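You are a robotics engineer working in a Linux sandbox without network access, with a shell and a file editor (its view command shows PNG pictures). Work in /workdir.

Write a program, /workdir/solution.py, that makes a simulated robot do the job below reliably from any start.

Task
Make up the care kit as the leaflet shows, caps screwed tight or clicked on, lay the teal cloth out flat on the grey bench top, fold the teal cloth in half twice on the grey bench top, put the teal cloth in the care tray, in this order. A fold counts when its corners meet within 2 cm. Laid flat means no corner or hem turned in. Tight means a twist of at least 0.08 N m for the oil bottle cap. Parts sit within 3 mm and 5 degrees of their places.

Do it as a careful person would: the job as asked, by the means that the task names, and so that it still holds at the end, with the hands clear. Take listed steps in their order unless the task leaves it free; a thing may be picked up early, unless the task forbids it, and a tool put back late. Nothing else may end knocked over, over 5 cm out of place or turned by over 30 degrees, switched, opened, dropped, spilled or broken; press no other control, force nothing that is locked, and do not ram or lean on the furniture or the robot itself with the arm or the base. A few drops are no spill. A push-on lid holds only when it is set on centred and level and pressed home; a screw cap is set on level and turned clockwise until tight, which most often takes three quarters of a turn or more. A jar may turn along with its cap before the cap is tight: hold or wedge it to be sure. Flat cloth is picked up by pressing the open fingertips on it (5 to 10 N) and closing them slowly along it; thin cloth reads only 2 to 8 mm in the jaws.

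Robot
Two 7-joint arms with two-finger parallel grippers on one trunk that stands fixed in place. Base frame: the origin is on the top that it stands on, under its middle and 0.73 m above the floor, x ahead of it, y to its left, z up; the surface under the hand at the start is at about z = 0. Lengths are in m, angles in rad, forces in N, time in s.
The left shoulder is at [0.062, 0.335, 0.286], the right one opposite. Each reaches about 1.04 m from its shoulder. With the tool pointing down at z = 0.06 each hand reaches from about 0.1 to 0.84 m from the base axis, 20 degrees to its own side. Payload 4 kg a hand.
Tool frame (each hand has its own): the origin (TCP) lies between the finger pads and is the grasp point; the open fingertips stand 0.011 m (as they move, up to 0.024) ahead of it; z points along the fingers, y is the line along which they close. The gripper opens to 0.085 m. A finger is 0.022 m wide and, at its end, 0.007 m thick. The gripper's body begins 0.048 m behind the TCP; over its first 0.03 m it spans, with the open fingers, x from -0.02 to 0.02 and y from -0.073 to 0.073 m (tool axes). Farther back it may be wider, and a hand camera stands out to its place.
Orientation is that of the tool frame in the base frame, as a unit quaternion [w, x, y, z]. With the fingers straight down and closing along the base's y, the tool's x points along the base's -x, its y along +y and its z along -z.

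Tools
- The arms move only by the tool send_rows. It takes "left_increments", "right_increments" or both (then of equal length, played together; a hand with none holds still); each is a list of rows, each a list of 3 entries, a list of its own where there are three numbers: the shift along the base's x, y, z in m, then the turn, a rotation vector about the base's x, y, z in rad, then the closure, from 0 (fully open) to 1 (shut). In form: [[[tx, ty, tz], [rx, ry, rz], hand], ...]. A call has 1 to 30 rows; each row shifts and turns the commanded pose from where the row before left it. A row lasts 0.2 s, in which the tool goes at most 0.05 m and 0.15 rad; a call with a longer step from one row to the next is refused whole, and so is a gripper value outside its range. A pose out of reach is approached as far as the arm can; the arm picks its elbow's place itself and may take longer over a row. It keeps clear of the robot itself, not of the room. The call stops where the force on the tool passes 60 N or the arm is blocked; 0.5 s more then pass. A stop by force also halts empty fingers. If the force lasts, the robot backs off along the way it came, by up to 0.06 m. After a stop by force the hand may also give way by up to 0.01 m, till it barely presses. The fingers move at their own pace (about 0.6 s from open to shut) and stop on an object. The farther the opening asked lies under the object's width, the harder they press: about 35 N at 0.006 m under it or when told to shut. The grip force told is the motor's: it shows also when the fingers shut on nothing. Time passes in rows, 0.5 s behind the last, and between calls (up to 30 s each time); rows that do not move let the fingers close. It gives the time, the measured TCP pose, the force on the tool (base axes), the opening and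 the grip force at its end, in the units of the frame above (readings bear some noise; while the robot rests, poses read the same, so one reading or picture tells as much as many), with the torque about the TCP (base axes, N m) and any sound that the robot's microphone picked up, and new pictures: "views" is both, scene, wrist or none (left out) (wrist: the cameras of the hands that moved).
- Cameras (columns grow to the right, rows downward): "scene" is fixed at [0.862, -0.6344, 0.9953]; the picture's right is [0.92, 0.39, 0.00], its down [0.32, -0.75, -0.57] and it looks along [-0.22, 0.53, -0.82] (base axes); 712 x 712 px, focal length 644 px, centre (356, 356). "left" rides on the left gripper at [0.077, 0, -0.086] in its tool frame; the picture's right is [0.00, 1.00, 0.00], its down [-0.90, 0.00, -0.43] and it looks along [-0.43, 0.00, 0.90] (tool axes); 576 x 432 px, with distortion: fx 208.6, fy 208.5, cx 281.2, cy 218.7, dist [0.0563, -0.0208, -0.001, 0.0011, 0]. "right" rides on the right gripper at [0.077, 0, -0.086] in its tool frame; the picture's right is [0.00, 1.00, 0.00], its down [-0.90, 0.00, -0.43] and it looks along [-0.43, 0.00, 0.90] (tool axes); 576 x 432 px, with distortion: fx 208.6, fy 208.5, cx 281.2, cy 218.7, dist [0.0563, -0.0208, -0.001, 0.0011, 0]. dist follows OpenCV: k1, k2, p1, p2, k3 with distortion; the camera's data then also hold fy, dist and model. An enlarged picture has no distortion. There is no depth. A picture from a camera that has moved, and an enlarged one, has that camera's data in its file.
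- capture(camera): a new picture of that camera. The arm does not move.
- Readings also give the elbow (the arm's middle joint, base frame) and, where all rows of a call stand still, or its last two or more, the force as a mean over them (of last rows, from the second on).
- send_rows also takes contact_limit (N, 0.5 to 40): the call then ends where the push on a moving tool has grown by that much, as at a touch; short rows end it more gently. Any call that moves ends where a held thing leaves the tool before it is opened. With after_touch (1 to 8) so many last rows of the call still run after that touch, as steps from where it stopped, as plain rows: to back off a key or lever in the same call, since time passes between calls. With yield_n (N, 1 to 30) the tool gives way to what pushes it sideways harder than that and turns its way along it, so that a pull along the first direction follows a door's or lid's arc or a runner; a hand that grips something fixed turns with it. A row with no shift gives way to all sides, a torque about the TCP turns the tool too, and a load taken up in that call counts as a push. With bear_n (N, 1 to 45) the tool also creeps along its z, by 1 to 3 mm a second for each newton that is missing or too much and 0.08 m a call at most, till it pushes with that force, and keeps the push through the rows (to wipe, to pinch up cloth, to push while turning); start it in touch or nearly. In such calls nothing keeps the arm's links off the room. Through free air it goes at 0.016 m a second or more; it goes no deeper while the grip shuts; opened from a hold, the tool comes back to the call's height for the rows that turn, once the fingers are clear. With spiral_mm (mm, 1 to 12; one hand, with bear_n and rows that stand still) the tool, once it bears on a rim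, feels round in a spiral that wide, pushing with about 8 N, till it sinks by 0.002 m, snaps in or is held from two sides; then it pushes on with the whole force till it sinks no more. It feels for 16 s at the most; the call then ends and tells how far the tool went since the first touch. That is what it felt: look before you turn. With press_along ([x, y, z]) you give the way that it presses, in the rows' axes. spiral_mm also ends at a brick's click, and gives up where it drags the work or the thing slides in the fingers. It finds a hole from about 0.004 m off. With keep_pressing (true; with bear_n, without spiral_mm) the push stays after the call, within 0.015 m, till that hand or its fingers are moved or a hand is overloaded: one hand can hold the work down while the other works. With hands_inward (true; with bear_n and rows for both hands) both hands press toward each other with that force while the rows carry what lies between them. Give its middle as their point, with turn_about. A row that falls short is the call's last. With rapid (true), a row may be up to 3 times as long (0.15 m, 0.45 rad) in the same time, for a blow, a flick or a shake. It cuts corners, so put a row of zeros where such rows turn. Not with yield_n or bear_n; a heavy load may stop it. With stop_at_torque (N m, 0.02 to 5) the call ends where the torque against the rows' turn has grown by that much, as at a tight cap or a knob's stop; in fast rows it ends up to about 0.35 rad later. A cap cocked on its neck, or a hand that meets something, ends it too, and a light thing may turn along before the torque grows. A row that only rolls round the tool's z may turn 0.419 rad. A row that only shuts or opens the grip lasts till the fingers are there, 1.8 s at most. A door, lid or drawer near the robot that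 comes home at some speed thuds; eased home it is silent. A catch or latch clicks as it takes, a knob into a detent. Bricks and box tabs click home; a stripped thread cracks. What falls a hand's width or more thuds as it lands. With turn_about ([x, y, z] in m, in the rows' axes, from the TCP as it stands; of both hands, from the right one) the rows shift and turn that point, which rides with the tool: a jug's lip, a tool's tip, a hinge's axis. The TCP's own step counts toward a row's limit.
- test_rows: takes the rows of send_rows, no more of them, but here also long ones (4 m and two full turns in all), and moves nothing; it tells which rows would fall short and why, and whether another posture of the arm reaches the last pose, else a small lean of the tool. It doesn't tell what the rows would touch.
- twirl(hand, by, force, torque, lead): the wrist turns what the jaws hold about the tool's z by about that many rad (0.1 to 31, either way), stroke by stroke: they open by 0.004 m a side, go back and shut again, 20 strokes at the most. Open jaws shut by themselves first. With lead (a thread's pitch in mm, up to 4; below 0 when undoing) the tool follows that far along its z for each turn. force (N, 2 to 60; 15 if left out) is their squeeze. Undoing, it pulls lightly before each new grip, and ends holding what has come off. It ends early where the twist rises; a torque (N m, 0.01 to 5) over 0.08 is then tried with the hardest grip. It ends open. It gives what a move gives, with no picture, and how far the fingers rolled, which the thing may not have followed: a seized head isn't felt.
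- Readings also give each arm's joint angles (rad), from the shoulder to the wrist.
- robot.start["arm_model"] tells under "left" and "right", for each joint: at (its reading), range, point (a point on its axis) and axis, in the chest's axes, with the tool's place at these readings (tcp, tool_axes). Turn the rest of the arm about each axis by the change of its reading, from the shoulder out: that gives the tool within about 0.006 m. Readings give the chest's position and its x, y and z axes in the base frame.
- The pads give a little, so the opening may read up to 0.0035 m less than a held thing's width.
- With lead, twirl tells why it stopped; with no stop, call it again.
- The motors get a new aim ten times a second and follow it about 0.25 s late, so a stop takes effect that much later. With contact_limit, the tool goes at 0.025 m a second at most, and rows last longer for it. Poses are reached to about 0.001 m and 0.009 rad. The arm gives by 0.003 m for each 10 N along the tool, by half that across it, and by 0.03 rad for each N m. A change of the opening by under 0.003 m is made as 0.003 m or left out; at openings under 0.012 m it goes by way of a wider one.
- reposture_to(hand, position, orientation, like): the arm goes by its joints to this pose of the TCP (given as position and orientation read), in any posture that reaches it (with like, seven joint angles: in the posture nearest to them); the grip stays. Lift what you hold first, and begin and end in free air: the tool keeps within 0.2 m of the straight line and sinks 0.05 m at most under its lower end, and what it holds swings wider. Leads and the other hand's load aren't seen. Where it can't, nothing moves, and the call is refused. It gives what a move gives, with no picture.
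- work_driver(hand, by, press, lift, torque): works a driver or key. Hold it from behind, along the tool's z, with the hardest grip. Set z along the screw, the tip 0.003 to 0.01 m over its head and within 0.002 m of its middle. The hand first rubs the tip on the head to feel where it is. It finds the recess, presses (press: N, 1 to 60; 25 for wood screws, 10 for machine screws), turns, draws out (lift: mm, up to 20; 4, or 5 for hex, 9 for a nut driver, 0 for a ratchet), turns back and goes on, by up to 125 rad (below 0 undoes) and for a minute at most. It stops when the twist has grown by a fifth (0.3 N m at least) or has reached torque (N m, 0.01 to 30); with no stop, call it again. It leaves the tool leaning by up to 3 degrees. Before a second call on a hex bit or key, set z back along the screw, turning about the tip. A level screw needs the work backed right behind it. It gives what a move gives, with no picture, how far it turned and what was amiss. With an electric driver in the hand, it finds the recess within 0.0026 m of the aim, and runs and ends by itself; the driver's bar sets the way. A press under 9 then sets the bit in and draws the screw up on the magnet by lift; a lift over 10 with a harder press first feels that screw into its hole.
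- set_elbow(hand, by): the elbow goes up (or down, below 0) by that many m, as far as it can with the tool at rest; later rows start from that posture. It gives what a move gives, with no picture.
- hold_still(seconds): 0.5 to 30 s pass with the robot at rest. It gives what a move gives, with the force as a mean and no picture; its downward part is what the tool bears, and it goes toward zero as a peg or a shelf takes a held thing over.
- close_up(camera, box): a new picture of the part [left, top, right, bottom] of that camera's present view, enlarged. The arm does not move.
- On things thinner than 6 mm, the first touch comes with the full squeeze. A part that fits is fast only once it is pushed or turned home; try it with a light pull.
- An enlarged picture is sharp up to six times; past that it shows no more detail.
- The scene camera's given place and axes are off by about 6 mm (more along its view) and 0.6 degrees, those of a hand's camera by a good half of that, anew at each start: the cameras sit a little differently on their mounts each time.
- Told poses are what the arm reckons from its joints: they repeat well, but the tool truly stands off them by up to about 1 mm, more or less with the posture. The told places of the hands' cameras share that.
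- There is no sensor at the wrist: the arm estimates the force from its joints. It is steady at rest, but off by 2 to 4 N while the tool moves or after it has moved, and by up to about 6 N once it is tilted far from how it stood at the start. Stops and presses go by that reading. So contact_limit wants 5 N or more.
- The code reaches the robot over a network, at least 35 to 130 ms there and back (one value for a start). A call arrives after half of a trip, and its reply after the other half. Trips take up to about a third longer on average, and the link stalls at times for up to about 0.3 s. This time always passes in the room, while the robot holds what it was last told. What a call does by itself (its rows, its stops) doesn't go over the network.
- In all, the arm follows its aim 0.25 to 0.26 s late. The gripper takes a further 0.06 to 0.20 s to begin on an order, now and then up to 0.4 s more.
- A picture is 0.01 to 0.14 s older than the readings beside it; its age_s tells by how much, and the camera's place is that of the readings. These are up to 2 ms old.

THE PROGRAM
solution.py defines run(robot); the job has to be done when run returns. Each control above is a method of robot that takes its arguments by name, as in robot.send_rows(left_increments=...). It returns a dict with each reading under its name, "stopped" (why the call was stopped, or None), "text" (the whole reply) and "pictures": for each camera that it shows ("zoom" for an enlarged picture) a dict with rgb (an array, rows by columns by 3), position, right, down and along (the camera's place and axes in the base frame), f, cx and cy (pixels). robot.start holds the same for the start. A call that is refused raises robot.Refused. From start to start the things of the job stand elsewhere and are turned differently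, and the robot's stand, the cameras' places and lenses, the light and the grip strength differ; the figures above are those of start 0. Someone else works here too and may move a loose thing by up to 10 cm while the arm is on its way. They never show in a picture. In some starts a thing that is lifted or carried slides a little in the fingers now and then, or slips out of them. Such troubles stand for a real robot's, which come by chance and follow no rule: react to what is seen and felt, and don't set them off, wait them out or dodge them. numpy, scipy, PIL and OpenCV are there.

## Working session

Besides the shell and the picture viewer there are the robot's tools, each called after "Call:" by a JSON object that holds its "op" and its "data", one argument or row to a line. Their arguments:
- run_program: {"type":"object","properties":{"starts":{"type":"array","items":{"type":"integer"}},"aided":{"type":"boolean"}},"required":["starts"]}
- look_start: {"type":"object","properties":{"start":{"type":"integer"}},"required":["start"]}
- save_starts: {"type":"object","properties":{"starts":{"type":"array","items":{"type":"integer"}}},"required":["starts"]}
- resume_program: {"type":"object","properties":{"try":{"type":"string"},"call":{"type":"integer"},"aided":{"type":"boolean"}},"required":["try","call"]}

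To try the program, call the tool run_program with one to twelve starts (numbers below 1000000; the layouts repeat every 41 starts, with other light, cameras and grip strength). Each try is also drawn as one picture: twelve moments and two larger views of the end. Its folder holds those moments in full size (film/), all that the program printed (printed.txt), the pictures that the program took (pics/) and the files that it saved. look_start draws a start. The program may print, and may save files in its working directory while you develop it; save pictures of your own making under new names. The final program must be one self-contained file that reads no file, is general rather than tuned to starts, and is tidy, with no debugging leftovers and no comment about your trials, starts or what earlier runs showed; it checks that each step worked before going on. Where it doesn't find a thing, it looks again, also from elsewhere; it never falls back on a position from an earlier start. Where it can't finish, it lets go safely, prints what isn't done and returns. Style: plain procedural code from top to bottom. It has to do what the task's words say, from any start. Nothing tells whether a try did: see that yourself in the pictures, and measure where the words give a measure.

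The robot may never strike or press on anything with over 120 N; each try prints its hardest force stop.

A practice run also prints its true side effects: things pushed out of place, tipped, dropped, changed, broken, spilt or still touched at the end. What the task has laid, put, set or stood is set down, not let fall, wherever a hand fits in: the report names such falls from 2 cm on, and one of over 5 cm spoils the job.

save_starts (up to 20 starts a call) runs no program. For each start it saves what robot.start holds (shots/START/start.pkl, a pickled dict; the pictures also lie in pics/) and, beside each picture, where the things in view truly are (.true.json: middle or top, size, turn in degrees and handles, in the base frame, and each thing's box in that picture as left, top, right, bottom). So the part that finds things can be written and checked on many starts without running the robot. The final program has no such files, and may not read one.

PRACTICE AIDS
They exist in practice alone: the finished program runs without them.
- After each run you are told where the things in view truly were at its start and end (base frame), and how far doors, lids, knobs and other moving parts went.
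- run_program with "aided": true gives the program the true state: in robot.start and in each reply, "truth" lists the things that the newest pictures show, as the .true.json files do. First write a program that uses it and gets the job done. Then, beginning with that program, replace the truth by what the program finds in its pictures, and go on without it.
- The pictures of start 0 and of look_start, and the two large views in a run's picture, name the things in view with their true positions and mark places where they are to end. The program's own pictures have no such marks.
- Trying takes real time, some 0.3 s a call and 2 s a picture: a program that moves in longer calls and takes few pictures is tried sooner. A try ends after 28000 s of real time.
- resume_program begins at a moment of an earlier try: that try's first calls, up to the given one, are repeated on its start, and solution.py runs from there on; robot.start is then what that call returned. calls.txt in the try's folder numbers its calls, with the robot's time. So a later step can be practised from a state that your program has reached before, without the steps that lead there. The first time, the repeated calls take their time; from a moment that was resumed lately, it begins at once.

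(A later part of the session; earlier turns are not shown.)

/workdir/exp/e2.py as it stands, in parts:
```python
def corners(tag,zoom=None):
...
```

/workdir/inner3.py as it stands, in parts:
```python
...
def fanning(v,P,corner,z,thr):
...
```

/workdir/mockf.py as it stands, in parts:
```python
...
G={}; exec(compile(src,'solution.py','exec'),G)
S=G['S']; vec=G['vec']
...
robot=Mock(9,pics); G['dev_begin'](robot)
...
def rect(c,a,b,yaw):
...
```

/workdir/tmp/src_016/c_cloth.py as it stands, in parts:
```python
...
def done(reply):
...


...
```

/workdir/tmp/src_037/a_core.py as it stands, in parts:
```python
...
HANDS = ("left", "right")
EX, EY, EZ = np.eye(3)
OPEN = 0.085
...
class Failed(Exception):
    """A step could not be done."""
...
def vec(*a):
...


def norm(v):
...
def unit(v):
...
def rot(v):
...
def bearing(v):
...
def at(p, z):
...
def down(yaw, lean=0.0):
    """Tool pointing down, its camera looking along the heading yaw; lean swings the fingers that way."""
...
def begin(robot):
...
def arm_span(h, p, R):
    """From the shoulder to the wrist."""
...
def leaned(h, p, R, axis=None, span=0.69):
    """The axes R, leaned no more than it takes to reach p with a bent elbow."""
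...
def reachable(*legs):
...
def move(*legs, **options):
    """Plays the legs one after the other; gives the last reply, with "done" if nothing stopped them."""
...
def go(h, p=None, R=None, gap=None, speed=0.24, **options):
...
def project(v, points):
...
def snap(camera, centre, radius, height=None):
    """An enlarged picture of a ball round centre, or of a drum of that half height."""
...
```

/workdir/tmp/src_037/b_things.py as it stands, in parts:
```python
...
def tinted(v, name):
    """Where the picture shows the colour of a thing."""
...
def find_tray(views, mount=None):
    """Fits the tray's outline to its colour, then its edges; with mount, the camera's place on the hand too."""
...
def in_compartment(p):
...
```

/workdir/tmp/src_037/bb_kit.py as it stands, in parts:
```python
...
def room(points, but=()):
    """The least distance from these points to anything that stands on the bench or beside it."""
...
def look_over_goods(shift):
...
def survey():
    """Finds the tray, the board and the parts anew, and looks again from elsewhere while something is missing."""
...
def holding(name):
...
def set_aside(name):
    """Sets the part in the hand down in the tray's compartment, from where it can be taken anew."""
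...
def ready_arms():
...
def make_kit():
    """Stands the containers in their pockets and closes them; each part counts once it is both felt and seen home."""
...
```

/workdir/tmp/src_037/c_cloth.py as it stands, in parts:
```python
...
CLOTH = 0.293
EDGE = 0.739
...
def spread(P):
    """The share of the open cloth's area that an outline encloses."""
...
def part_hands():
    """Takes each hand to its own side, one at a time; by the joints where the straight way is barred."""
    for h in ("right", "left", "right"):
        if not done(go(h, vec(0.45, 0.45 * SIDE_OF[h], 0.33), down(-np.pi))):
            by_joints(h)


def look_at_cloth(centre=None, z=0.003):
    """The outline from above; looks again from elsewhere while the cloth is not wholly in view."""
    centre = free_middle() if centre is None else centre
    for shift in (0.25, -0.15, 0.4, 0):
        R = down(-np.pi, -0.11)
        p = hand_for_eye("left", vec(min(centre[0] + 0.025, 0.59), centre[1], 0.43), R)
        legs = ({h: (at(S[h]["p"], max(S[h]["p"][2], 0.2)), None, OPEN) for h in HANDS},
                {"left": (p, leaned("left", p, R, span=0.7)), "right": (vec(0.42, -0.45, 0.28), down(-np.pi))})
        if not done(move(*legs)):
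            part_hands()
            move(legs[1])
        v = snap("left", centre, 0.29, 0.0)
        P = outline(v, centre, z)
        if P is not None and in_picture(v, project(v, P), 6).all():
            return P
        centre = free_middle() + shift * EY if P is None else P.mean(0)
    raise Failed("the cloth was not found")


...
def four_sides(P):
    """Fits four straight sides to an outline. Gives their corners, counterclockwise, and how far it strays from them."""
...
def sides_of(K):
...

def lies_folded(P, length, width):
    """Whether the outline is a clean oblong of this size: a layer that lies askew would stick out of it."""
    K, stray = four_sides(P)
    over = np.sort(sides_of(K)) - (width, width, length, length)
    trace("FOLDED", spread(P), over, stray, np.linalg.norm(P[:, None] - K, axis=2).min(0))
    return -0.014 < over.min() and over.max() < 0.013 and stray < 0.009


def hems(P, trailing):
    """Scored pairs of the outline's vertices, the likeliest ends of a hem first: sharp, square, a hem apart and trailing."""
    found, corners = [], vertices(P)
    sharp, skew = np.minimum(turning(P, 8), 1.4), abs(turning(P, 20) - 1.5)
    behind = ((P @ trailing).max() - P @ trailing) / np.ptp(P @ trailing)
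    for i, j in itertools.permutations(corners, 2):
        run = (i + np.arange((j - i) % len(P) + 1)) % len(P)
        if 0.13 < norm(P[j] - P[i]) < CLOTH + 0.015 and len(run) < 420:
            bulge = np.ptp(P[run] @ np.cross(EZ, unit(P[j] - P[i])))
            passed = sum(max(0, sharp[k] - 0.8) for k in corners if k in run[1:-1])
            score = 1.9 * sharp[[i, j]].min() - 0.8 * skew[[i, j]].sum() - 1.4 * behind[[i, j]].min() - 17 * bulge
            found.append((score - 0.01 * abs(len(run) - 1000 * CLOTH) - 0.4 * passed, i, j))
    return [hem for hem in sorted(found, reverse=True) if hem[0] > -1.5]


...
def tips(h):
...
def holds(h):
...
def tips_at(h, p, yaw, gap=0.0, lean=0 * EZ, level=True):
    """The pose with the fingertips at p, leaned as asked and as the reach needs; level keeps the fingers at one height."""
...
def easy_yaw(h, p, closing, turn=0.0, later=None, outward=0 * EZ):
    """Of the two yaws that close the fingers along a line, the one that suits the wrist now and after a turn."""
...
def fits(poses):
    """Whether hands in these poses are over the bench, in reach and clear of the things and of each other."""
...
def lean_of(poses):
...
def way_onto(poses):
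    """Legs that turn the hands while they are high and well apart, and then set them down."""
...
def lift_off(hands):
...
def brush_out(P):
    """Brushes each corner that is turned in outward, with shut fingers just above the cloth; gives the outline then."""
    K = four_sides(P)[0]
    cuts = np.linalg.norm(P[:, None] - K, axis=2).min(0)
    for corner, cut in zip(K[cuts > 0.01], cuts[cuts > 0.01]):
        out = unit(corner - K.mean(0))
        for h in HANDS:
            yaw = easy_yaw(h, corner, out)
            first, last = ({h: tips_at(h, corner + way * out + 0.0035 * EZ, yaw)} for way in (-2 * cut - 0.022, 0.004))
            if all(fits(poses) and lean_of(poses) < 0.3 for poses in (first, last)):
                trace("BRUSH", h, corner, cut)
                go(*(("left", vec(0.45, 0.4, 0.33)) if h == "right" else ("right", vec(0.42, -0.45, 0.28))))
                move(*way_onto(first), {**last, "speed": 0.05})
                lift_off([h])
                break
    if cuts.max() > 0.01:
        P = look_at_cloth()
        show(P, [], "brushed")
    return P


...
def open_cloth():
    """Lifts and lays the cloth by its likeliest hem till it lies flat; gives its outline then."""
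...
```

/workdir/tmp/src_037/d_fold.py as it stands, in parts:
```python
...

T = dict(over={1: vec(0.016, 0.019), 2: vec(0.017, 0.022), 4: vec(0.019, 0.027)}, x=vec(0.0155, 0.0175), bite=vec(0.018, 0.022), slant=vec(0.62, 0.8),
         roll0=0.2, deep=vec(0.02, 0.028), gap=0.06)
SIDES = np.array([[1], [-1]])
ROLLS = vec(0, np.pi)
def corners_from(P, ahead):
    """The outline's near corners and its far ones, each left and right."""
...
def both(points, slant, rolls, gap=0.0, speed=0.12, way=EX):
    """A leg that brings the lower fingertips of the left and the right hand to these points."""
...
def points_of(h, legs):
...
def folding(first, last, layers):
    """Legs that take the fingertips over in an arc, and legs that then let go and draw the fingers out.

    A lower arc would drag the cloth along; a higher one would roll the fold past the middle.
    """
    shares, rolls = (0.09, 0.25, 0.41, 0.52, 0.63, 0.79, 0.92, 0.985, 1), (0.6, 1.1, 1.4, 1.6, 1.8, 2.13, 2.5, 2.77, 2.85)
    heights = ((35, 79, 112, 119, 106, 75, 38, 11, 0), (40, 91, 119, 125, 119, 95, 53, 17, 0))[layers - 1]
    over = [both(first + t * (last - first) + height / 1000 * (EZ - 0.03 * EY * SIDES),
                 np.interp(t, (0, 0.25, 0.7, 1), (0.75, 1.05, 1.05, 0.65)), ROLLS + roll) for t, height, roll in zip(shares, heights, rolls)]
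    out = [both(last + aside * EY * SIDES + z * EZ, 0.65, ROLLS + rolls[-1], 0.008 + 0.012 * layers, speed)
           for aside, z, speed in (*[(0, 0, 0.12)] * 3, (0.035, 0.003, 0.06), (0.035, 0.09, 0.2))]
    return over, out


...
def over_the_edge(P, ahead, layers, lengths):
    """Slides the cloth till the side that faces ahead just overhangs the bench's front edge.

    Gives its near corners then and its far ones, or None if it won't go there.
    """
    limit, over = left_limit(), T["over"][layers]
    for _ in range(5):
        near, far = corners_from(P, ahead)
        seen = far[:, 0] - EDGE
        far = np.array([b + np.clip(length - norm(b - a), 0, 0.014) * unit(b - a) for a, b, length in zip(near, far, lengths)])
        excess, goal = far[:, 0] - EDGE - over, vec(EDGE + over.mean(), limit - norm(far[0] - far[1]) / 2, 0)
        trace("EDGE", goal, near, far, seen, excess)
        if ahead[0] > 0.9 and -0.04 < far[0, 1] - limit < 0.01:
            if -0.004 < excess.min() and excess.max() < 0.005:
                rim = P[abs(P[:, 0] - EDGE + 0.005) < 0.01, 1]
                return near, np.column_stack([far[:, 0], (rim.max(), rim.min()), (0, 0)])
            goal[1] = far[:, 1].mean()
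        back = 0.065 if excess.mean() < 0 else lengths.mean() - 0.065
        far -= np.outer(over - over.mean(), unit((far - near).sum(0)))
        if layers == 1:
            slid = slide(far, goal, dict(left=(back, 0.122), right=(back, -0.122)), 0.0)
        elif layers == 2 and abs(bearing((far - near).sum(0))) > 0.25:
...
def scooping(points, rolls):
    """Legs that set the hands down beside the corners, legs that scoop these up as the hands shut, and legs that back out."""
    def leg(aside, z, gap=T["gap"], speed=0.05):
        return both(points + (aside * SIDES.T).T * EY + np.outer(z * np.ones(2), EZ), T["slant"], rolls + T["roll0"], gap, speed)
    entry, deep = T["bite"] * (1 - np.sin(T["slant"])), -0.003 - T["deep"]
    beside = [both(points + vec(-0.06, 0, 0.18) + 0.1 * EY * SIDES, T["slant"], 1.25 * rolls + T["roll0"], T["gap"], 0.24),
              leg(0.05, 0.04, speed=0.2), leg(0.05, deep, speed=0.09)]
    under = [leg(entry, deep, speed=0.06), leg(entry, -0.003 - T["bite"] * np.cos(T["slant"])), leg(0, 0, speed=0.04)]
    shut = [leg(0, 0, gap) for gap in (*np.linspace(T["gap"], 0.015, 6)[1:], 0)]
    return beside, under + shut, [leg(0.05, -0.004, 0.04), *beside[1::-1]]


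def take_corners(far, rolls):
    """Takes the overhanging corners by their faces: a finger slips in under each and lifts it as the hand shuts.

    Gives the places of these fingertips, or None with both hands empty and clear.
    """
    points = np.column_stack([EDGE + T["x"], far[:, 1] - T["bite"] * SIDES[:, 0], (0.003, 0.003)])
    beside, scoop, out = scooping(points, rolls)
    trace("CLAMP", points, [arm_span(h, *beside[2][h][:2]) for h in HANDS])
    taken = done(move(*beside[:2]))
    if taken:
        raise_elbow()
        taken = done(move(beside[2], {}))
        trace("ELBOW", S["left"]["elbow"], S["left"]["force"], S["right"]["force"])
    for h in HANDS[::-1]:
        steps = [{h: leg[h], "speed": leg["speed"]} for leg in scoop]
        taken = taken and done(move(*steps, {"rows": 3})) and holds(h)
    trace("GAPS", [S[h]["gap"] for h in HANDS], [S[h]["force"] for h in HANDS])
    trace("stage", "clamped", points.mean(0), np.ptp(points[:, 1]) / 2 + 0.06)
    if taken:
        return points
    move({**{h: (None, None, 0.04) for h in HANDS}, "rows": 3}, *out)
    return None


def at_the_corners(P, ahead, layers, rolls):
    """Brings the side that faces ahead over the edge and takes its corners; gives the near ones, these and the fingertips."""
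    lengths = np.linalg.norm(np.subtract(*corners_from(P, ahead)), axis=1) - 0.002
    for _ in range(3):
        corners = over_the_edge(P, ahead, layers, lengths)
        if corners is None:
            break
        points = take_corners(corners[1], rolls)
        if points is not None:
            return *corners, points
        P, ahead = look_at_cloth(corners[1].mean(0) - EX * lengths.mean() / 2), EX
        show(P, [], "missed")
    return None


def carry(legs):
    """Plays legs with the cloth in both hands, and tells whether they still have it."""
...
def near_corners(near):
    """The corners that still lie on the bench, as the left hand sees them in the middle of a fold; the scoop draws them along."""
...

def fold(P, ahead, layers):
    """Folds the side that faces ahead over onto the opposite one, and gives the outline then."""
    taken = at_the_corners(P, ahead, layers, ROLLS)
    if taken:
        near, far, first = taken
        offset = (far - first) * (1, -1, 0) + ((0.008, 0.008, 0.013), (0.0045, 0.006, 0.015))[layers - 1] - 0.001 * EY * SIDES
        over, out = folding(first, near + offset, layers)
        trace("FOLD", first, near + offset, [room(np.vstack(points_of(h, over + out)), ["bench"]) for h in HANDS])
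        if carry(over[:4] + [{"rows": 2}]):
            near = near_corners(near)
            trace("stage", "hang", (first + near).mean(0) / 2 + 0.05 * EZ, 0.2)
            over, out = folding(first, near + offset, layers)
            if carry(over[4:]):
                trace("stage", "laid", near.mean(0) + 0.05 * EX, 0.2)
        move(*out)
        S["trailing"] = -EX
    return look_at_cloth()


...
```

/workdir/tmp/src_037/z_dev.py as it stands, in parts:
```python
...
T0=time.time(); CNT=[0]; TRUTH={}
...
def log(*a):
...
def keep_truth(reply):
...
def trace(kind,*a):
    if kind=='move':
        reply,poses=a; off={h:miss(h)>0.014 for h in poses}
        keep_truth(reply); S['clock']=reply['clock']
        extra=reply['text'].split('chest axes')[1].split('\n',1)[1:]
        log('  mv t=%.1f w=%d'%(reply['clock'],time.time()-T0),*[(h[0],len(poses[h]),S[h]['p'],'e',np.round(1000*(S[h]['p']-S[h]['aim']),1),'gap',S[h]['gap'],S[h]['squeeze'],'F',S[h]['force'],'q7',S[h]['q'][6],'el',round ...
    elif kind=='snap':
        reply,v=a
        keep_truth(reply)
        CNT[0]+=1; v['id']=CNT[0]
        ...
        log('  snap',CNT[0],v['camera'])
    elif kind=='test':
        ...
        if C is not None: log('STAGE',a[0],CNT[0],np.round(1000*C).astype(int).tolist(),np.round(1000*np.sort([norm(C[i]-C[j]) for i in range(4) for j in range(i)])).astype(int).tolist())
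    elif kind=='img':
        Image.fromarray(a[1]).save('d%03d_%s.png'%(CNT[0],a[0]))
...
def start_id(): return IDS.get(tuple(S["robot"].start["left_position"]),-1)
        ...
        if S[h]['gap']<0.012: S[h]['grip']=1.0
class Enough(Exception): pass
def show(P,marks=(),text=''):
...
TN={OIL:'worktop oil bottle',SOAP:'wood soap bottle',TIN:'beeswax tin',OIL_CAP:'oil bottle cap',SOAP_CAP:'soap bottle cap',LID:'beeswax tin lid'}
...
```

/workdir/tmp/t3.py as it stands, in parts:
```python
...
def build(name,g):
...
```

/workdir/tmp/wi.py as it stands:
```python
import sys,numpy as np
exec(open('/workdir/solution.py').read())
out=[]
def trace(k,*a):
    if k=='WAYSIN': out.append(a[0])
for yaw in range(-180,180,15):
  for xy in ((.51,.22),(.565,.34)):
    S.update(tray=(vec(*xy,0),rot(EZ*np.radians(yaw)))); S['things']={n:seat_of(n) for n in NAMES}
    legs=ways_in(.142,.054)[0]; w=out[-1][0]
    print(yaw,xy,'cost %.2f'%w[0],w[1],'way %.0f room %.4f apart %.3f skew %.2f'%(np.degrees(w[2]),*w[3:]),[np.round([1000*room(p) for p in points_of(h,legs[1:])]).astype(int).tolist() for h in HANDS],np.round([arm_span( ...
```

```bash
cd /workdir && cp -r src tmp/src_037b && python3 - <<'EOF'
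import re
p='src/d_fold.py'; s=open(p).read()
def rep(a,b,n=1):
    global s
    assert s.count(a)>=1,a
    s=s.replace(a,b)
a=s.index('T = dict('); b=s.index('SIDES = ')
s=s[:a]+'''OVERHANG = {1: vec(0.016, 0.019), 2: vec(0.017, 0.022), 4: vec(0.019, 0.027)}
BITE, SLANT, ROLL, SCOOP_GAP = vec(0.018, 0.022), vec(0.62, 0.8), 0.2, 0.06
'''+s[b:]
rep('T["over"][layers]','OVERHANG[layers]'); rep('T["bite"]','BITE'); rep('T["slant"]','SLANT'); rep('T["roll0"]','ROLL'); rep('T["gap"]','SCOOP_GAP')
rep('-0.003 - T["deep"]','vec(-0.023, -0.031)'); rep('EDGE + T["x"]','EDGE + vec(0.0155, 0.0175)')
rep('(40, 91, 119, 125, 119, 95, 53, 17, 0)','(40, 91, 119, 123, 114, 88, 48, 15, 0)')
rep('''    for _ in range(5):
        near, far = corners_from(P, ahead)
        seen = far[:, 0] - EDGE
''','''    for go_round in range(6):
        near, far = corners_from(P, ahead)
''')
rep('trace("EDGE", goal, near, far, seen, excess)','trace("EDGE", goal, near, far, excess)')
rep('if -0.004 < excess.min() and excess.max() < 0.005:','if -0.0035 - 0.0005 * go_round < excess.min() and excess.max() < 0.004 + 0.0015 * go_round:')
rep('def take_corners(far, rolls):','def take_corners(far, rolls, thickness):')
rep('''    Gives the places of these fingertips, or None with both hands empty and clear.
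''','''    Gives the places of these fingertips; or None, with both hands empty and clear, if the right one holds less than thickness.
''')
rep('''taken = taken and done(move(*steps, {"rows": 3})) and holds(h)''','''taken = taken and done(move(*steps, {"rows": 3})) and holds(h) and S["right"]["gap"] > thickness''')
rep('def at_the_corners(P, ahead, layers, rolls):','def at_the_corners(P, ahead, layers, rolls, thickness=0.0):')
rep('take_corners(corners[1], rolls)','take_corners(corners[1], rolls, thickness)')
a=s.index('def fold(P')
s=s[:a]+'''def fanning(v, K, k, z):
    """How far the top layer's hems, which show as sharp lines, lie inside the outline beside its corner k."""
    sides, depths, insets = (unit(K[k - 1] - K[k]), unit(K[k - 3] - K[k])), np.arange(-0.012, 0.035, 0.0005)[:, None], []
    for across, along in (sides, sides[::-1]):
        patch = at(K[k], z) + depths[:, None] * across + np.arange(0.016, 0.04, 0.0005)[:, None] * along
        uv = project(v, patch).astype(np.float32)
        green, cloth = (cv2.remap(image, uv[..., 0], uv[..., 1], cv2.INTER_LINEAR)
                        for image in (v["rgb"][..., 1].astype(np.float32), tinted(v, "cloth")))
        step = abs(ndimage.gaussian_filter(np.log(green + 2), (1.3, 3), order=(1, 0)))
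        lines = (step > 0.026) & (step == ndimage.maximum_filter1d(step, 7, axis=0))
        insets.append(np.median(np.where(lines, depths, -1).max(0) - depths[np.argmax(cloth > 0.5, 0), 0]))
    return max(insets)


def lies_folded(P, length, loose, z, slack):
    """Whether the cloth is a clean oblong of this length, with its layers together at the corners nearest the points loose."""
    K, stray = four_sides(P)
    over = np.sort(sides_of(K)) - (CLOTH / 2, CLOTH / 2, length, length)
    v = snap("left", P.mean(0), 0.6 * length + 0.03, 0.0)
    fan = max(fanning(v, K, np.argmin(np.linalg.norm(K - p, axis=1)), z) for p in loose)
    trace("FOLDED", spread(P), over, stray, fan)
    return -0.019 - slack < over.min() and over.max() < 0.013 + slack and max(stray, fan) < 0.0115 + slack


def fold(P, ahead, layers, slack):
    """Folds the side that faces ahead over onto the opposite one; gives the outline then, or None unless the corners meet."""
    taken = at_the_corners(P, ahead, layers, ROLLS)
    if not taken:
        return None
    near, far, first = taken
    offset = (far - first) * (1, -1, 0) + ((0.008, 0.008, 0.013), (0.006, 0.006, 0.015))[layers - 1] - 0.001 * EY * SIDES
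    over, out = folding(first, near + offset, layers)
    trace("FOLD", first, near + offset, [room(np.vstack(points_of(h, over + out)), ["bench"]) for h in HANDS])
    if carry(over[:4] + [{"rows": 2}]):
        near = near_corners(near)
        trace("stage", "hang", (first + near).mean(0) / 2 + 0.05 * EZ, 0.2)
        over, out = folding(first, near + offset, layers)
    if not done(move(*over[4:])):
        move(over[-1], contact_limit=15)
    trace("stage", "laid", near.mean(0) + 0.05 * EX, 0.2)
    move(*out)
    S["trailing"] = -EX
    P = look_at_cloth()
    show(P, [], "fold%d" % layers)
    overshoot = near[1, 0] - corners_from(P, EX)[0][1, 0]
    trace("OVERSHOOT", overshoot)
    return P if lies_folded(P, CLOTH / layers, near[layers - 1:], 0.003, slack) and overshoot < 0.013 + slack else None


def ways_in(reach, half):
    """Legs that lay the folded cloth, which hangs so far from the hands, into the tray's compartment; the easiest first."""
    (c, R), ways = S["tray"], []
    path = ((reach - 0.04, reach + 0.11, 1.45, 0.0), (reach + 0.006, reach + 0.035, 1.45, 0.0), (reach - 0.015, reach - 0.02, 1.2, 0.0),
            (0.045, 0.04, 0.8, 0.0), (0.012, 0.012, 0.45, 0.0), (0, 0, 0.3, 0.0), (0, 0, 0.3, 0.03))
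    for way, shy, *slants in itertools.product((R[:, 0], R[:, 1], -R[:, 0], -R[:, 1]), (0, 0.012), *[(0.65, 0.55, 0.42, 0.3)] * 2):
        if -2.1 < bearing(way) < 1.2:
            ends = c + R @ vec(0, -0.036 - shy, 0.02) + (reach - CLOTH / 4 - 0.004) * way + half * SIDES * np.cross(EZ, way)
            legs = [hanging(ends - back * way + z * EZ, np.maximum(slants, 0.55 * roll), roll, gap, way) for back, z, roll, gap in path]
            hands = [points_of(h, legs[1:]) for h in HANDS]
            apart = np.linalg.norm(hands[0][2:, :, None] - hands[1][[2, 3, 4, 4], None], axis=3).min()
            clear, span = room(np.vstack(hands).reshape(-1, 3)), max(arm_span(h, *legs[-1][h][:2]) for h in HANDS)
            cost = sum(abs(legs[-1][h][1][:, 2] @ way) for h in HANDS) + 0.5 * abs(bearing(way)) - sum(slants) + 80 * shy
            ways.append((cost + 500 * max(0, 0.003 - clear) + 200 * max(0, 0.012 - apart) + 50 * max(0, span - 0.69), legs[:-1]))
            trace("way", ways[-1][0], slants, bearing(way), shy, clear, apart)
    trace("waysin")
    return [legs for _, legs in sorted(ways, key=lambda way: way[0])]


def hanging(points, slant, roll, gap=0.0, way=EX):
    """As both, with the hands a little closer the more the cloth hangs from them, so that they don't pull against each other."""
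    return both(points - 0.003 * np.sin(roll - 0.3) * SIDES * np.cross(EZ, way), slant, roll, gap, 0.14, way)


def withdraw(h):
    """Raises a hand's upper finger, draws the hand back along its fingers and lifts it."""
    R = S[h]["aim_R"]
    p = S[h]["aim"] + 0.015 * np.sign(R[2, 1]) * R[:, 1]
    out, up = p - 0.04 * R[:, 2], p - 0.05 * R[:, 2] + 0.1 * EZ
    move({h: (p, None, 0.03)}, {"rows": 3}, {h: (out, leaned(h, out, R, span=0.7)), "speed": 0.06}, {h: (up, leaned(h, up, R))})


def stow(P, slack):
    """Lifts the folded cloth by two corners, one of them with all its loose ends, and lays it into the tray; checks it there."""
    if not any(find_tray(look_over_goods(shift)) for shift in (0, -0.16, 0.08)):
        raise Failed("the tray was not found")
    taken = at_the_corners(look_at_cloth(), -EY, 4, 0, 0.00265 - 0.1 * slack)
    if not taken:
        return False
    near, _, first = taken
    lift = [hanging(first - back * EX + z * EZ, slant, roll)
            for back, z, slant, roll in ((0.02, 0.035, 0.7, 0.8), (0.08, 0.11, 0.8, 1.3), (0.11, 0.18, 0.8, 1.45), (0.13, 0.25, 0.8, 1.45))]
    options = ways_in((first - near)[:, 0].mean(), norm(first[0] - first[1]) / 2 - 0.002)
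    legs = next((legs for legs in options[:6] if reachable(*lift[1::2], *legs[1::2])), options[0])
    if not (carry(lift) and carry(legs[:2] + [{"rows": 3}])):
        any(done(move(lift[-1], lift[1], both(first - 0.2 * EX + 0.015 * EZ, SLANT, ROLL))) for _ in range(3))
        for h in HANDS:
            withdraw(h)
        return False
    trace("stage", "hang", S["tray"][0] + 0.07 * EZ, 0.18)
    if not done(move(*legs[2:])):
        move(legs[-1], contact_limit=10)
    trace("stage", "laid", S["tray"][0], 0.16)
    loose = at(tips("right"), 0)
    for h in HANDS:
        withdraw(h)
    P = look_at_cloth(loose + 0.5 * (S["tray"][0] - loose), 0.012)
    show(P, [], "stowed")
    P = pat(P, loose)
    show(P, [], "end")
    return lies_folded(P, CLOTH / 2, [loose], 0.012, slack + 0.001) and in_compartment(P.mean(0))


def pat(P, loose):
    """Presses the loose corners in the tray together with a fingertip; gives the outline then."""
    corner = P[np.argmax(P @ unit(loose - P.mean(0)))]
    p = at(corner + 0.014 * unit(P.mean(0) - corner), 0.03)
    for h, turn in itertools.product(HANDS, (0, np.pi / 2)):
        poses = {h: tips_at(h, p, easy_yaw(h, p, rot(EZ * turn) @ S["tray"][1][:, 0]))}
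        if fits({h: (poses[h][0] - 0.02 * EZ, *poses[h][1:])}):
            trace("PAT", h, p, lean_of(poses))
            if h == "right":
                go("left", vec(0.4, 0.6, 0.33))
            if done(move(*way_onto(poses), {h: (poses[h][0] - 0.015 * EZ,), "speed": 0.05})):
                move({h: (), "rows": 5}, bear_n=6, press_along=[0, 0, -1])
            lift_off([h])
            break
    return look_at_cloth(P.mean(0), 0.012)


def put_cloth_away():
    """Lays the cloth flat, folds it twice and stows it; begins anew where a step comes out amiss."""
    S["trailing"] = EY
    for slack in (0, 0, 0.002, 0.004, 0.01):
        P = open_cloth()
        show(P, [], "flat")
        P = fold(P, EX, 1, slack)
        P = None if P is None else fold(P, -EY, 2, slack)
        if P is not None and stow(P, slack):
            return
    raise Failed("the cloth does not lie neatly folded in the tray")
'''
s=s.replace('def stow(P, slack):','def stow(slack):').replace('stow(P, slack):','stow(slack):')
open(p,'w').write(s)

p='src/c_cloth.py'; s=open(p).read()
a=s.index('def lies_folded'); b=s.index('def hems(')
s=s[:a]+s[b:]
rep('''    for h in ("right", "left", "right"):
        if not done''','''    for h in HANDS:
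        high = at(S[h]["p"], max(S[h]["p"][2], 0.2))
        go(h, high, leaned(h, high, S[h]["R"]))
    for h in ("right", "left", "right"):
        if not done''')
rep('legs = ({h: (at(S[h]["p"], max(S[h]["p"][2], 0.2)), None, OPEN) for h in HANDS},','legs = ({h: (at(S[h]["p"], max(S[h]["p"][2], 0.2)),) for h in HANDS},')
rep('{"left": (p, leaned("left", p, R, span=0.7)), "right": (vec(0.42, -0.45, 0.28), down(-np.pi))})','{"left": (p, leaned("left", p, R, span=0.7), OPEN), "right": (vec(0.42, -0.45, 0.28), down(-np.pi), OPEN)})')
open(p,'w').write(s)

open('src/e_run.py','w').write('''

# ---------------------------------------------------------------- the job

def run(robot):
    begin(robot)
    trace("begin", robot)
    to_do = ["make up the kit", "fold the cloth and put it in the tray"]
    try:
        ready_arms()
        make_kit()
        to_do.pop(0)
        put_cloth_away()
        to_do = ["check the kit at the end"]
        survey()
        if len(S["placed"]) < len(NAMES):
            raise Failed("no longer in place: " + ", ".join(name for name in NAMES if name not in S["placed"]))
        print("The kit is made up, and the cloth lies folded in the tray.")
    except (Failed, robot.Refused) as failure:
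        if S["held"] and holding(S["held"]):
            set_aside(S["held"])
        part_hands()
        print("Not done: %s (%s)." % ("; ".join(to_do), failure))
    trace("finish")
''')
p='src/z_dev.py'; s=open(p).read()
rep("    elif kind=='img':","""    elif kind=='way': S.setdefault('ways',[]).append(a)
    elif kind=='waysin': log('WAYSIN',[w for w in sorted(S.pop('ways'),key=lambda w:w[0])[:2]])
    elif kind=='begin': keep_truth(a[0].start); S['sid']=start_id()
    elif kind=='finish':
        snap('scene',S['tray'][0],0.2); log('FINISH',S.get('clock'),time.time()-T0)
        for k,t in TRUTH.items():
            if k in TN.values() or k in ('care tray','teal cloth'): log('END',t)
    elif kind=='img':""")
open(p,'w').write(s)
EOF
./build.sh; cat mockf.py | head -60
```

```text
2157 solution.py
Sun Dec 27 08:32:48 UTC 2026
import sys,os,glob,numpy as np,time
from mock import *
Mock.set_elbow=lambda s,**o: dict(s.r)
src=open('/workdir/solution.py').read()
os.makedirs('tmp/mock',exist_ok=True); os.system('rm -f tmp/mock/*'); os.chdir('tmp/mock')
G={}; exec(compile(src,'solution.py','exec'),G)
S=G['S']; vec=G['vec']
pics=[f for f in sorted(glob.glob('/workdir/runs/026_start7/v*.pkl')) if pickle.load(open(f,'rb'))['camera']!='scene'][7:]
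robot=Mock(9,pics); G['dev_begin'](robot)
S['tray']=(vec(float(sys.argv[2]),float(sys.argv[3]),0),G['rot'](vec(0,0,float(sys.argv[1]))))
S['things']={n:G['seat_of'](n) for n in G['NAMES']}
S['left']['white']=np.array([120,120,120.]); S['trailing']=G['EY']
v=G['snap']('left',vec(.5,0,0),.3,0.0); G['set_white']([v]); robot.k=0
S['sid']=7
for a in sys.argv[4:]: k,x=a.split('='); G['T'][k]=float(x)
t=time.time()
def rect(c,a,b,yaw):
    K=[c+G['rot'](vec(0,0,yaw))@vec(x*a/2,y*b/2,0) for x,y in((1,1),(-1,1),(-1,-1),(1,-1))]
    return np.vstack([np.linspace(p,q,int(np.linalg.norm(q-p)*1000),endpoint=False) for p,q in zip(K,K[1:]+K[:1])])
m=G['free_middle'](); EX,EY,EZ=np.eye(3); y=G['left_limit'](); print('left limit',y,'middle',m,time.time()-t)
G['TRUTH'].setdefault('teal cloth',dict(own_corners=[[.77,0,-.01]]*4,lies_open=1,top_z=0))
seq=[rect(vec(.61,y-.147,0),.293,.293,.01),rect(vec(.54,y-.147,0),.148,.293,.02),rect(vec(.546,y-.074,0),.293,.148,.02),rect(vec(.611,y-.074,0),.293,.148,.02),rect(vec(.54,y-.074,0),.148,.148,.02),rect(vec(.686,y-.074,0),.148,.148,.02),rect(vec(.58,.29,0),.148,.148,.02)]
look=G['look_at_cloth']
def fake(*a):
    look(); return seq.pop(0)
G['look_at_cloth']=fake
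G['chain'](rect(m,.293,.293,0.05)); print(time.time()-t)
os.system('grep -E "^(SLIDE|CLAMP|FOLD |STOW|WAYSIN)" log.txt | cut -c1-300')
```

```bash
cd /workdir && python3 - <<'EOF'
p='src/d_fold.py'; s=open(p).read()
s=s.replace('''    return lies_folded(P, CLOTH / 2, [loose], 0.012, slack + 0.001) and in_compartment(P.mean(0))''','''    inside = all(map(in_compartment, 0.92 * P[::10] + 0.08 * P.mean(0)))
    return lies_folded(P, CLOTH / 2, [loose], 0.012, slack + 0.001) and inside''')
open(p,'w').write(s)
s=open('mockf.py').read()
s=s.replace("rect(vec(.54,y-.074,0),.148,.148,.02),rect(vec(.686","rect(vec(.54,y-.074,0),.148,.148,.02),rect(vec(.54,y-.074,0),.148,.148,.02),rect(vec(.686").replace("rect(vec(.58,.29,0),.148,.148,.02)]","*[rect(S['tray'][0]-.036*S['tray'][1][:,1],.148,.148,float(sys.argv[1]))]*2]")
s=s.replace("G['chain'](rect(m,.293,.293,0.05));","G['open_cloth']=lambda: rect(m,.293,.293,0.05); G['find_tray']=lambda v: True; lf=G['lies_folded']; G['lies_folded']=lambda *a: lf(*a) or True; G['near_corners']=lambda n:n\nG['put_cloth_away']();")
s=s.replace("WAYSIN)","WAYSIN|PAT|FOLDED|OVER|GAPS)")
open('mockf.py','w').write(s)
EOF
./build.sh; grep -n "gap" mock.py | head; python3 mockf.py 1.57 0.54 0.28
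```

```text
2158 solution.py
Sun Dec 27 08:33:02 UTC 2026
16:            x,y,z,w=R.as_quat(); s.r[h+'_position']=p.tolist(); s.r[h+'_orientation']=[w,x,y,z]; s.r[h+'_finger_gap']=max(0.0019,0.085*(1-g)); s.r[h+'_grip_force']=10.0 if g>0.96 else 0.0
left limit 0.06 middle [ 0.548 -0.03   0.   ] 0.0652017593383789Traceback (most recent call last):
  File "/workdir/mockf.py", line 28, in <module>
    G['put_cloth_away'](); print(time.time()-t)
    ~~~~~~~~~~~~~~~~~~~^^
  File "solution.py", line 2037, in put_cloth_away
    show(P, [], "flat")
    ~~~~^^^^^^^^^^^^^^^
  File "solution.py", line 2134, in show
    v=S['dbg']; centre=at(P.mean(0),0); centre=free_middle() if centre[1]<0.15 else centre; half=0.24
      ~^^^^^^^
KeyError: 'dbg'
```

```bash
cd /workdir && sed -i "s/max(0.0019,/max(0.0029,/" mock.py && sed -i "s/^S\['sid'\]=7/S['sid']=7; S['dbg']=v/" mockf.py && python3 mockf.py 1.57 0.54 0.28; python3 tmp/wi.py >/dev/null 2>&1; cat mockk.py | head -30
```

```text
SLIDE -2.2838 [0.6308, -0.0252, 0.0] [0.6915, -0.0879, 0.0] ((True 0.244 0.0) (True 0.244 0.0) (True 0.2465 0.1047)) [-177.7162, 182.2838]
CLAMP [[0.7545, 0.0428, 0.003], [0.7565, -0.2104, 0.003]] (0.6729 0.6958)
GAPS (0.0029 0.0029) ([0.0, 0.0, 0.0] [0.0, 0.0, 0.0])
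FOLD [[0.7545, 0.0428, 0.003], [0.7565, -0.2104, 0.003]] [[0.4705, 0.0484, 0.013], [0.4745, -0.2054, 0.013]] (0.0052 0.011)
OVERSHOOT -0.004
FOLDED 0.5051 [0.0015, 0.0015, -0.0, 0.0] 0.0 -0.988
SLIDE 90.7528 [0.5449, -0.0884, 0.0] [0.548, -0.0154, 0.0] ((True 0.183 0.0) (True 0.1815 0.104) (True 0.1727 0.3)) [179.2472, -180.7528]
SLIDE 0.7528 [0.6289, -0.0102, 0.0] [0.6935, -0.011, 0.0] ((True False 0.0) (True False 0.0349) (True False 0.1396)) [179.2472]
CLAMP [[0.7545, 0.0447, 0.003], [0.7565, -0.0637, 0.003]] (0.676 0.6935)
GAPS (0.0029 0.0029) ([0.0, 0.0, 0.0] [0.0, 0.0, 0.0])
FOLD [[0.7545, 0.0447, 0.003], [0.7565, -0.0637, 0.003]] [[0.4705, 0.0454, 0.015], [0.4745, -0.0634, 0.015]] (0.0102 0.013)
OVERSHOOT -0.0015
FOLDED 0.2551 [0.0015, 0.0015, 0.0015, 0.0015] 0.0 -0.988
SLIDE 91.8902 [0.5437, -0.0244, 0.0] [0.697, -0.0154, 0.0] ((True False 0.0) (True False 0.0) (True False 0.1396)) [268.1098]
CLAMP [[0.7545, 0.0432, 0.003], [0.7565, -0.0653, 0.003]] (0.6761 0.6935)
GAPS (0.0029 0.0029) ([0.0, 0.0, 0.0] [0.0, 0.0, 0.0])
WAYSIN ((-0.9393 (0.65 0.65) -0.0008 0 0.0023 0.0599) (-0.8393 (0.55 0.65) -0.0008 0 0.0023 0.0487))
PAT left [0.64, 0.2158, 0.03] 0.0
FOLDED 0.2551 [0.0015, 0.0015, 0.0015, 0.0015] 0.0 0.0355
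left limit 0.06 middle [ 0.548 -0.03   0.   ] 0.06429338455200195
3.716402292251587
import sys,os,time
from mock import *
s=int(sys.argv[1]); pics=[os.path.abspath(f'runs/014_start{s}/v{k:03d}.pkl') for k in range(1,5)]
os.makedirs('tmp/mock',exist_ok=True); os.system('rm -f tmp/mock/*'); os.chdir('tmp/mock')
G={}; exec(compile(open('/workdir/solution.py').read(),'solution.py','exec'),G); S=G['S']
class M(Mock):
    def twirl(s,**k): return dict(s.r,text='chest axes'+' '*70)
    def reposture_to(s,hand,position,orientation,like): s.r[hand+'_position']=position; s.r[hand+'_orientation']=orientation; s.r[hand+'_joint angles']=like; return dict(s.r)
    def hold_still(s,seconds): return dict(s.r)
def keep(f):
    def g(*a):
        old=dict(S['things']),S['tray'],S.get('grip'); G[f+'_'](*a); S['things'],S['tray'],S['grip']=old; return True
    G[f+'_']=G[f]; G[f]=g
for f in ('follow','follow_tray','check_grip'): keep(f)
G['holding']=lambda n: True
t=time.time(); G['run'](M(s,pics)); print(time.time()-t)
```

```bash
cd /workdir && sed -i "s/^class Enough(Exception): pass/class Enough(Failed): pass/; s/S\['sid'\]=start_id()$/S['sid']=start_id(); S['wall']=4000/" src/z_dev.py && grep -n "4000" src/z_dev.py | cut -c1-150; ./build.sh && cp -r src tmp/src_038
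```

```text
45:    elif kind=='begin': keep_truth(a[0].start); S['sid']=start_id(); S['wall']=4000
58:    begin(robot); keep_truth(robot.start); S['sid']=start_id(); S['wall']=4000
2158 solution.py
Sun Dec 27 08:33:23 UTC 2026
```

Call:
{"op": "run_program", "data": {
  "starts": [41,43,47,48,49,50,52,54,60,65,67,68],
  "aided": true
}}

```text
start 41: the program ran to its end; ended at 1376 s after 688 calls; force stops 0; side effects: none; picture: runs/038_start41/film.png
truly, at the start (base frame, m): care tray middle [0.551, 0.288, 0.015], turned 82.0 degrees; beeswax tin middle [0.685, 0.477, 0.028], turned -174.0 degrees; wood soap bottle middle [0.551, 0.453, 0.054], turned 161.0 degrees; worktop oil bottle middle [0.49, 0.464, 0.061], turned 92.0 degrees; oil bottle cap middle [0.442, 0.526, 0.015], turned -42.0 degrees; soap bottle cap middle [0.55, 0.516, 0.018], turned 160.0 degrees; beeswax tin lid middle [0.62, 0.582, 0.012], turned 62.0 degrees; teal cloth middle [0.516, -0.014, 0.019], its own corners [[0.54, -0.124, 0.001], [0.534, -0.014, 0.001], [0.412, 0.083, 0.011], [0.575, -0.045, 0.001]], 24% lying open; grey bench top top [0.34, 0.113, 0.0], turned 90.0 degrees; care tray top [0.586, 0.284, 0.006], turned 82.0 degrees; worktop care leaflet middle [0.26, 0.112, 0.133], turned 90.0 degrees; care goods board middle [0.573, 0.503, 0.004], turned 92.0 degrees; beige shorts middle [0.217, 0.555, 0.037], its own corners (two of the hem, then the upper outer ends) [[0.226, 0.606, 0.005], [0.107, 0.599, 0.005], [0.094, 0.49, 0.009], [0.244, 0.465, 0.007]], the middle of its top edge [0.139, 0.536, 0.005], 19% lying open; clothes tub middle [0.205, 0.561, 0.03], turned -180.0 degrees
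truly, at the end (base frame, m): care tray middle [0.552, 0.289, 0.015], turned 82.0 degrees; beeswax tin middle [0.463, 0.359, 0.026], turned 87.0 degrees; wood soap bottle middle [0.455, 0.297, 0.052], turned 94.0 degrees; worktop oil bottle middle [0.447, 0.238, 0.059], turned 83.0 degrees; oil bottle cap middle [0.447, 0.238, 0.107], turned 38.0 degrees; soap bottle cap middle [0.455, 0.297, 0.095], turned 134.0 degrees; beeswax tin lid middle [0.464, 0.359, 0.044], turned 51.0 degrees; teal cloth middle [0.597, 0.271, 0.012], its own corners [[0.65, 0.195, 0.007], [0.653, 0.198, 0.008], [0.649, 0.192, 0.008], [0.649, 0.196, 0.008]], 25% lying open; grey bench top top [0.34, 0.113, 0.0], turned 90.0 degrees; care tray top [0.586, 0.284, 0.006], turned 82.0 degrees; care goods board middle [0.573, 0.503, 0.004], turned 92.0 degrees; laser bracket middle [0.76, 0.723, 0.311], slid to -0.0 (shut 0.0, open 0.16); beige shorts middle [0.217, 0.555, 0.037], its own corners (two of the hem, then the upper outer ends) [[0.226, 0.606, 0.005], [0.107, 0.599, 0.005], [0.094, 0.49, 0.009], [0.244, 0.465, 0.007]], the middle of its top edge [0.139, 0.536, 0.005], 19% lying open
truly, parts that move: laser bracket slides from 0 (shut) to 160 (open) mm: -0 at the start, -0 to -0 on the way, -0 at the end; laser pole crank turns from 0 (shut) to 2880 (open) degrees: -0 at the start, -0 to -0 on the way, -0 at the end; blue quick clamp release tab slides from 0 (shut) to 4 (open) mm: -0 at the start, -0 to -0 on the way, -0 at the end; blue quick clamp sliding jaw slides from 0 (shut) to 120 (open) mm: 70 at the start, 70 to 70 on the way, 70 at the end; pilot drill battery release button slides from 0 (shut) to 4 (open) mm: -0 at the start, -0 to -0 on the way, -0 at the end
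The kit is made up, and the cloth lies folded in the tray.

start 43: the program ran to its end; ended at 239 s after 156 calls; force stops 0; side effects: care oil cap on the floor; picture: runs/038_start43/film.png
truly, at the start (base frame, m): care tray middle [0.532, 0.308, 0.015], turned 91.0 degrees; beeswax tin middle [0.644, 0.468, 0.028], turned 90.0 degrees; wood soap bottle middle [0.56, 0.464, 0.054], turned 90.0 degrees; worktop oil bottle middle [0.492, 0.455, 0.061], turned 135.0 degrees; oil bottle cap middle [0.495, 0.531, 0.017], turned 126.0 degrees; soap bottle cap middle [0.502, 0.612, 0.01], turned 169.0 degrees; beeswax tin lid middle [0.623, 0.58, 0.012], turned 44.0 degrees; teal cloth middle [0.571, 0.004, 0.021], its own corners [[0.606, -0.1, 0.001], [0.588, -0.011, 0.002], [0.482, 0.106, 0.001], [0.61, -0.014, 0.035]], 19% lying open; grey bench top top [0.34, 0.113, 0.0], turned 90.0 degrees; care tray top [0.567, 0.308, 0.006], turned 91.0 degrees; worktop care leaflet middle [0.26, 0.112, 0.133], turned 90.0 degrees; care goods board middle [0.56, 0.5, 0.004], turned 90.0 degrees; beige shorts middle [0.217, 0.555, 0.037], its own corners (two of the hem, then the upper outer ends) [[0.226, 0.606, 0.005], [0.107, 0.599, 0.005], [0.094, 0.49, 0.009], [0.244, 0.465, 0.007]], the middle of its top edge [0.139, 0.536, 0.005], 19% lying open; clothes tub middle [0.205, 0.561, 0.03], turned -180.0 degrees
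truly, at the end (base frame, m): care tray middle [0.532, 0.308, 0.015], turned 91.0 degrees; beeswax tin middle [0.435, 0.364, 0.026], turned 74.0 degrees; wood soap bottle middle [0.436, 0.301, 0.052], turned 91.0 degrees; worktop oil bottle middle [0.436, 0.243, 0.059], turned 91.0 degrees; oil bottle cap middle [1.01, -0.817, -0.719], turned -30.0 degrees; soap bottle cap middle [0.502, 0.612, 0.01], turned 169.0 degrees; beeswax tin lid middle [0.623, 0.58, 0.012], turned 44.0 degrees; teal cloth middle [0.571, 0.004, 0.021], its own corners [[0.606, -0.1, 0.001], [0.588, -0.011, 0.002], [0.482, 0.106, 0.001], [0.61, -0.014, 0.035]], 19% lying open; grey bench top top [0.34, 0.113, 0.0], turned 90.0 degrees; care tray top [0.567, 0.309, 0.006], turned 91.0 degrees; care goods board middle [0.56, 0.5, 0.004], turned 90.0 degrees; beige shorts middle [0.217, 0.555, 0.037], its own corners (two of the hem, then the upper outer ends) [[0.226, 0.606, 0.005], [0.107, 0.599, 0.005], [0.094, 0.49, 0.009], [0.244, 0.465, 0.007]], the middle of its top edge [0.139, 0.536, 0.005], 19% lying open; laser bracket middle [0.76, 0.723, 0.311], slid to -0.0 (shut 0.0, open 0.16); clothes tub middle [0.205, 0.561, 0.03], turned -180.0 degrees
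truly, parts that move: laser bracket slides from 0 (shut) to 160 (open) mm: -0 at the start, -0 to -0 on the way, -0 at the end; laser pole crank turns from 0 (shut) to 2880 (open) degrees: -0 at the start, -0 to -0 on the way, -0 at the end; blue quick clamp release tab slides from 0 (shut) to 4 (open) mm: -0 at the start, -0 to -0 on the way, -0 at the end
Not done: make up the kit; fold the cloth and put it in the tray (not found: oil bottle cap).

start 47: the program ran to its end; ended at 1144 s after 546 calls; force stops 0; side effects: none; picture: runs/038_start47/film.png
truly, at the start (base frame, m): care tray middle [0.565, 0.266, 0.015], turned 81.0 degrees; beeswax tin middle [0.698, 0.479, 0.026], turned 78.0 degrees; wood soap bottle middle [0.566, 0.442, 0.054], turned -159.0 degrees; worktop oil bottle middle [0.401, 0.467, 0.054], turned -12.0 degrees; oil bottle cap middle [0.466, 0.534, 0.017], turned 45.0 degrees; soap bottle cap middle [0.526, 0.544, 0.018], turned -31.0 degrees; beeswax tin lid middle [0.633, 0.587, 0.011], turned 16.0 degrees; teal cloth middle [0.567, 0.026, 0.016], its own corners [[0.6, -0.09, 0.003], [0.59, 0.004, 0.001], [0.478, 0.131, 0.001], [0.566, -0.004, 0.04]], 21% lying open; grey bench top top [0.34, 0.113, 0.0], turned 90.0 degrees; care tray top [0.6, 0.26, 0.006], turned 81.0 degrees; worktop care leaflet middle [0.26, 0.112, 0.133], turned 90.0 degrees; care goods board middle [0.56, 0.5, 0.004], turned 90.0 degrees; beige shorts middle [0.216, 0.555, 0.037], its own corners (two of the hem, then the upper outer ends) [[0.226, 0.606, 0.005], [0.106, 0.599, 0.005], [0.093, 0.49, 0.009], [0.243, 0.465, 0.007]], the middle of its top edge [0.138, 0.537, 0.005], 19% lying open; clothes tub middle [0.204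, 0.561, 0.03], turned 180.0 degrees; laser bracket middle [0.76, 0.723, 0.311], slid to -0.0 (shut 0.0, open 0.16)
truly, at the end (base frame, m): care tray middle [0.564, 0.265, 0.015], turned 80.0 degrees; beeswax tin middle [0.479, 0.34, 0.026], turned 57.0 degrees; wood soap bottle middle [0.469, 0.277, 0.052], turned 80.0 degrees; worktop oil bottle middle [0.458, 0.219, 0.059], turned -100.0 degrees; oil bottle cap middle [0.458, 0.219, 0.107], turned -52.0 degrees; soap bottle cap middle [0.469, 0.277, 0.095], turned -114.0 degrees; beeswax tin lid middle [0.479, 0.34, 0.043], turned 5.0 degrees; teal cloth middle [0.538, -0.239, 0.013], its own corners [[0.563, -0.33, 0.003], [0.506, -0.135, 0.023], [0.559, -0.142, 0.001], [0.555, -0.282, 0.001]], 26% lying open; grey bench top top [0.34, 0.113, 0.0], turned 90.0 degrees; care tray top [0.599, 0.258, 0.006], turned 80.0 degrees; care goods board middle [0.56, 0.5, 0.004], turned 90.0 degrees; beige shorts middle [0.216, 0.555, 0.037], its own corners (two of the hem, then the upper outer ends) [[0.226, 0.606, 0.005], [0.106, 0.599, 0.005], [0.093, 0.49, 0.009], [0.243, 0.465, 0.007]], the middle of its top edge [0.138, 0.537, 0.005], 19% lying open; laser bracket middle [0.76, 0.723, 0.311], slid to -0.0 (shut 0.0, open 0.16); clothes tub middle [0.204, 0.561, 0.03], turned 180.0 degrees
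truly, parts that move: laser bracket slides from 0 (shut) to 160 (open) mm: -0 at the start, -0 to -0 on the way, -0 at the end; laser pole crank turns from 0 (shut) to 2880 (open) degrees: -0 at the start, -0 to -0 on the way, -0 at the end; blue quick clamp release tab slides from 0 (shut) to 4 (open) mm: -0 at the start, -0 to -0 on the way, -0 at the end; blue quick clamp sliding jaw slides from 0 (shut) to 120 (open) mm: 70 at the start, 70 to 70 on the way, 70 at the end; pilot drill battery release button slides from 0 (shut) to 4 (open) mm: -0 at the start, -0 to -0 on the way, -0 at the end
Not done: fold the cloth and put it in the tray ().

start 48: the program ran to its end; ended at 1321 s after 653 calls; force stops 0; side effects: none; picture: runs/038_start48/film.png
truly, at the start (base frame, m): care tray middle [0.522, 0.293, 0.015], turned 90.0 degrees; beeswax tin middle [0.696, 0.457, 0.026], turned -31.0 degrees; wood soap bottle middle [0.56, 0.464, 0.054], turned 90.0 degrees; worktop oil bottle middle [0.476, 0.464, 0.061], turned 90.0 degrees; oil bottle cap middle [0.476, 0.538, 0.017], turned 90.0 degrees; soap bottle cap middle [0.536, 0.602, 0.01], turned 90.0 degrees; beeswax tin lid middle [0.624, 0.617, 0.007], turned 33.0 degrees; teal cloth middle [0.499, 0.015, 0.018], its own corners [[0.541, -0.095, 0.001], [0.521, 0.005, 0.002], [0.387, 0.109, 0.001], [0.567, 0.026, 0.01]], 23% lying open; grey bench top top [0.34, 0.113, 0.0], turned 90.0 degrees; care tray top [0.557, 0.293, 0.006], turned 90.0 degrees; worktop care leaflet middle [0.26, 0.112, 0.133], turned 90.0 degrees; care goods board middle [0.56, 0.5, 0.004], turned 90.0 degrees; laser bracket middle [0.76, 0.723, 0.311], slid to -0.0 (shut 0.0, open 0.16); beige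 shorts middle [0.217, 0.555, 0.037], its own corners (two of the hem, then the upper outer ends) [[0.226, 0.606, 0.005], [0.107, 0.599, 0.005], [0.094, 0.49, 0.009], [0.244, 0.465, 0.007]], the middle of its top edge [0.139, 0.536, 0.005], 19% lying open; clothes tub middle [0.205, 0.561, 0.03], turned -180.0 degrees; organiser base middle [0.435, 0.333, -0.144], turned 90.0 degrees
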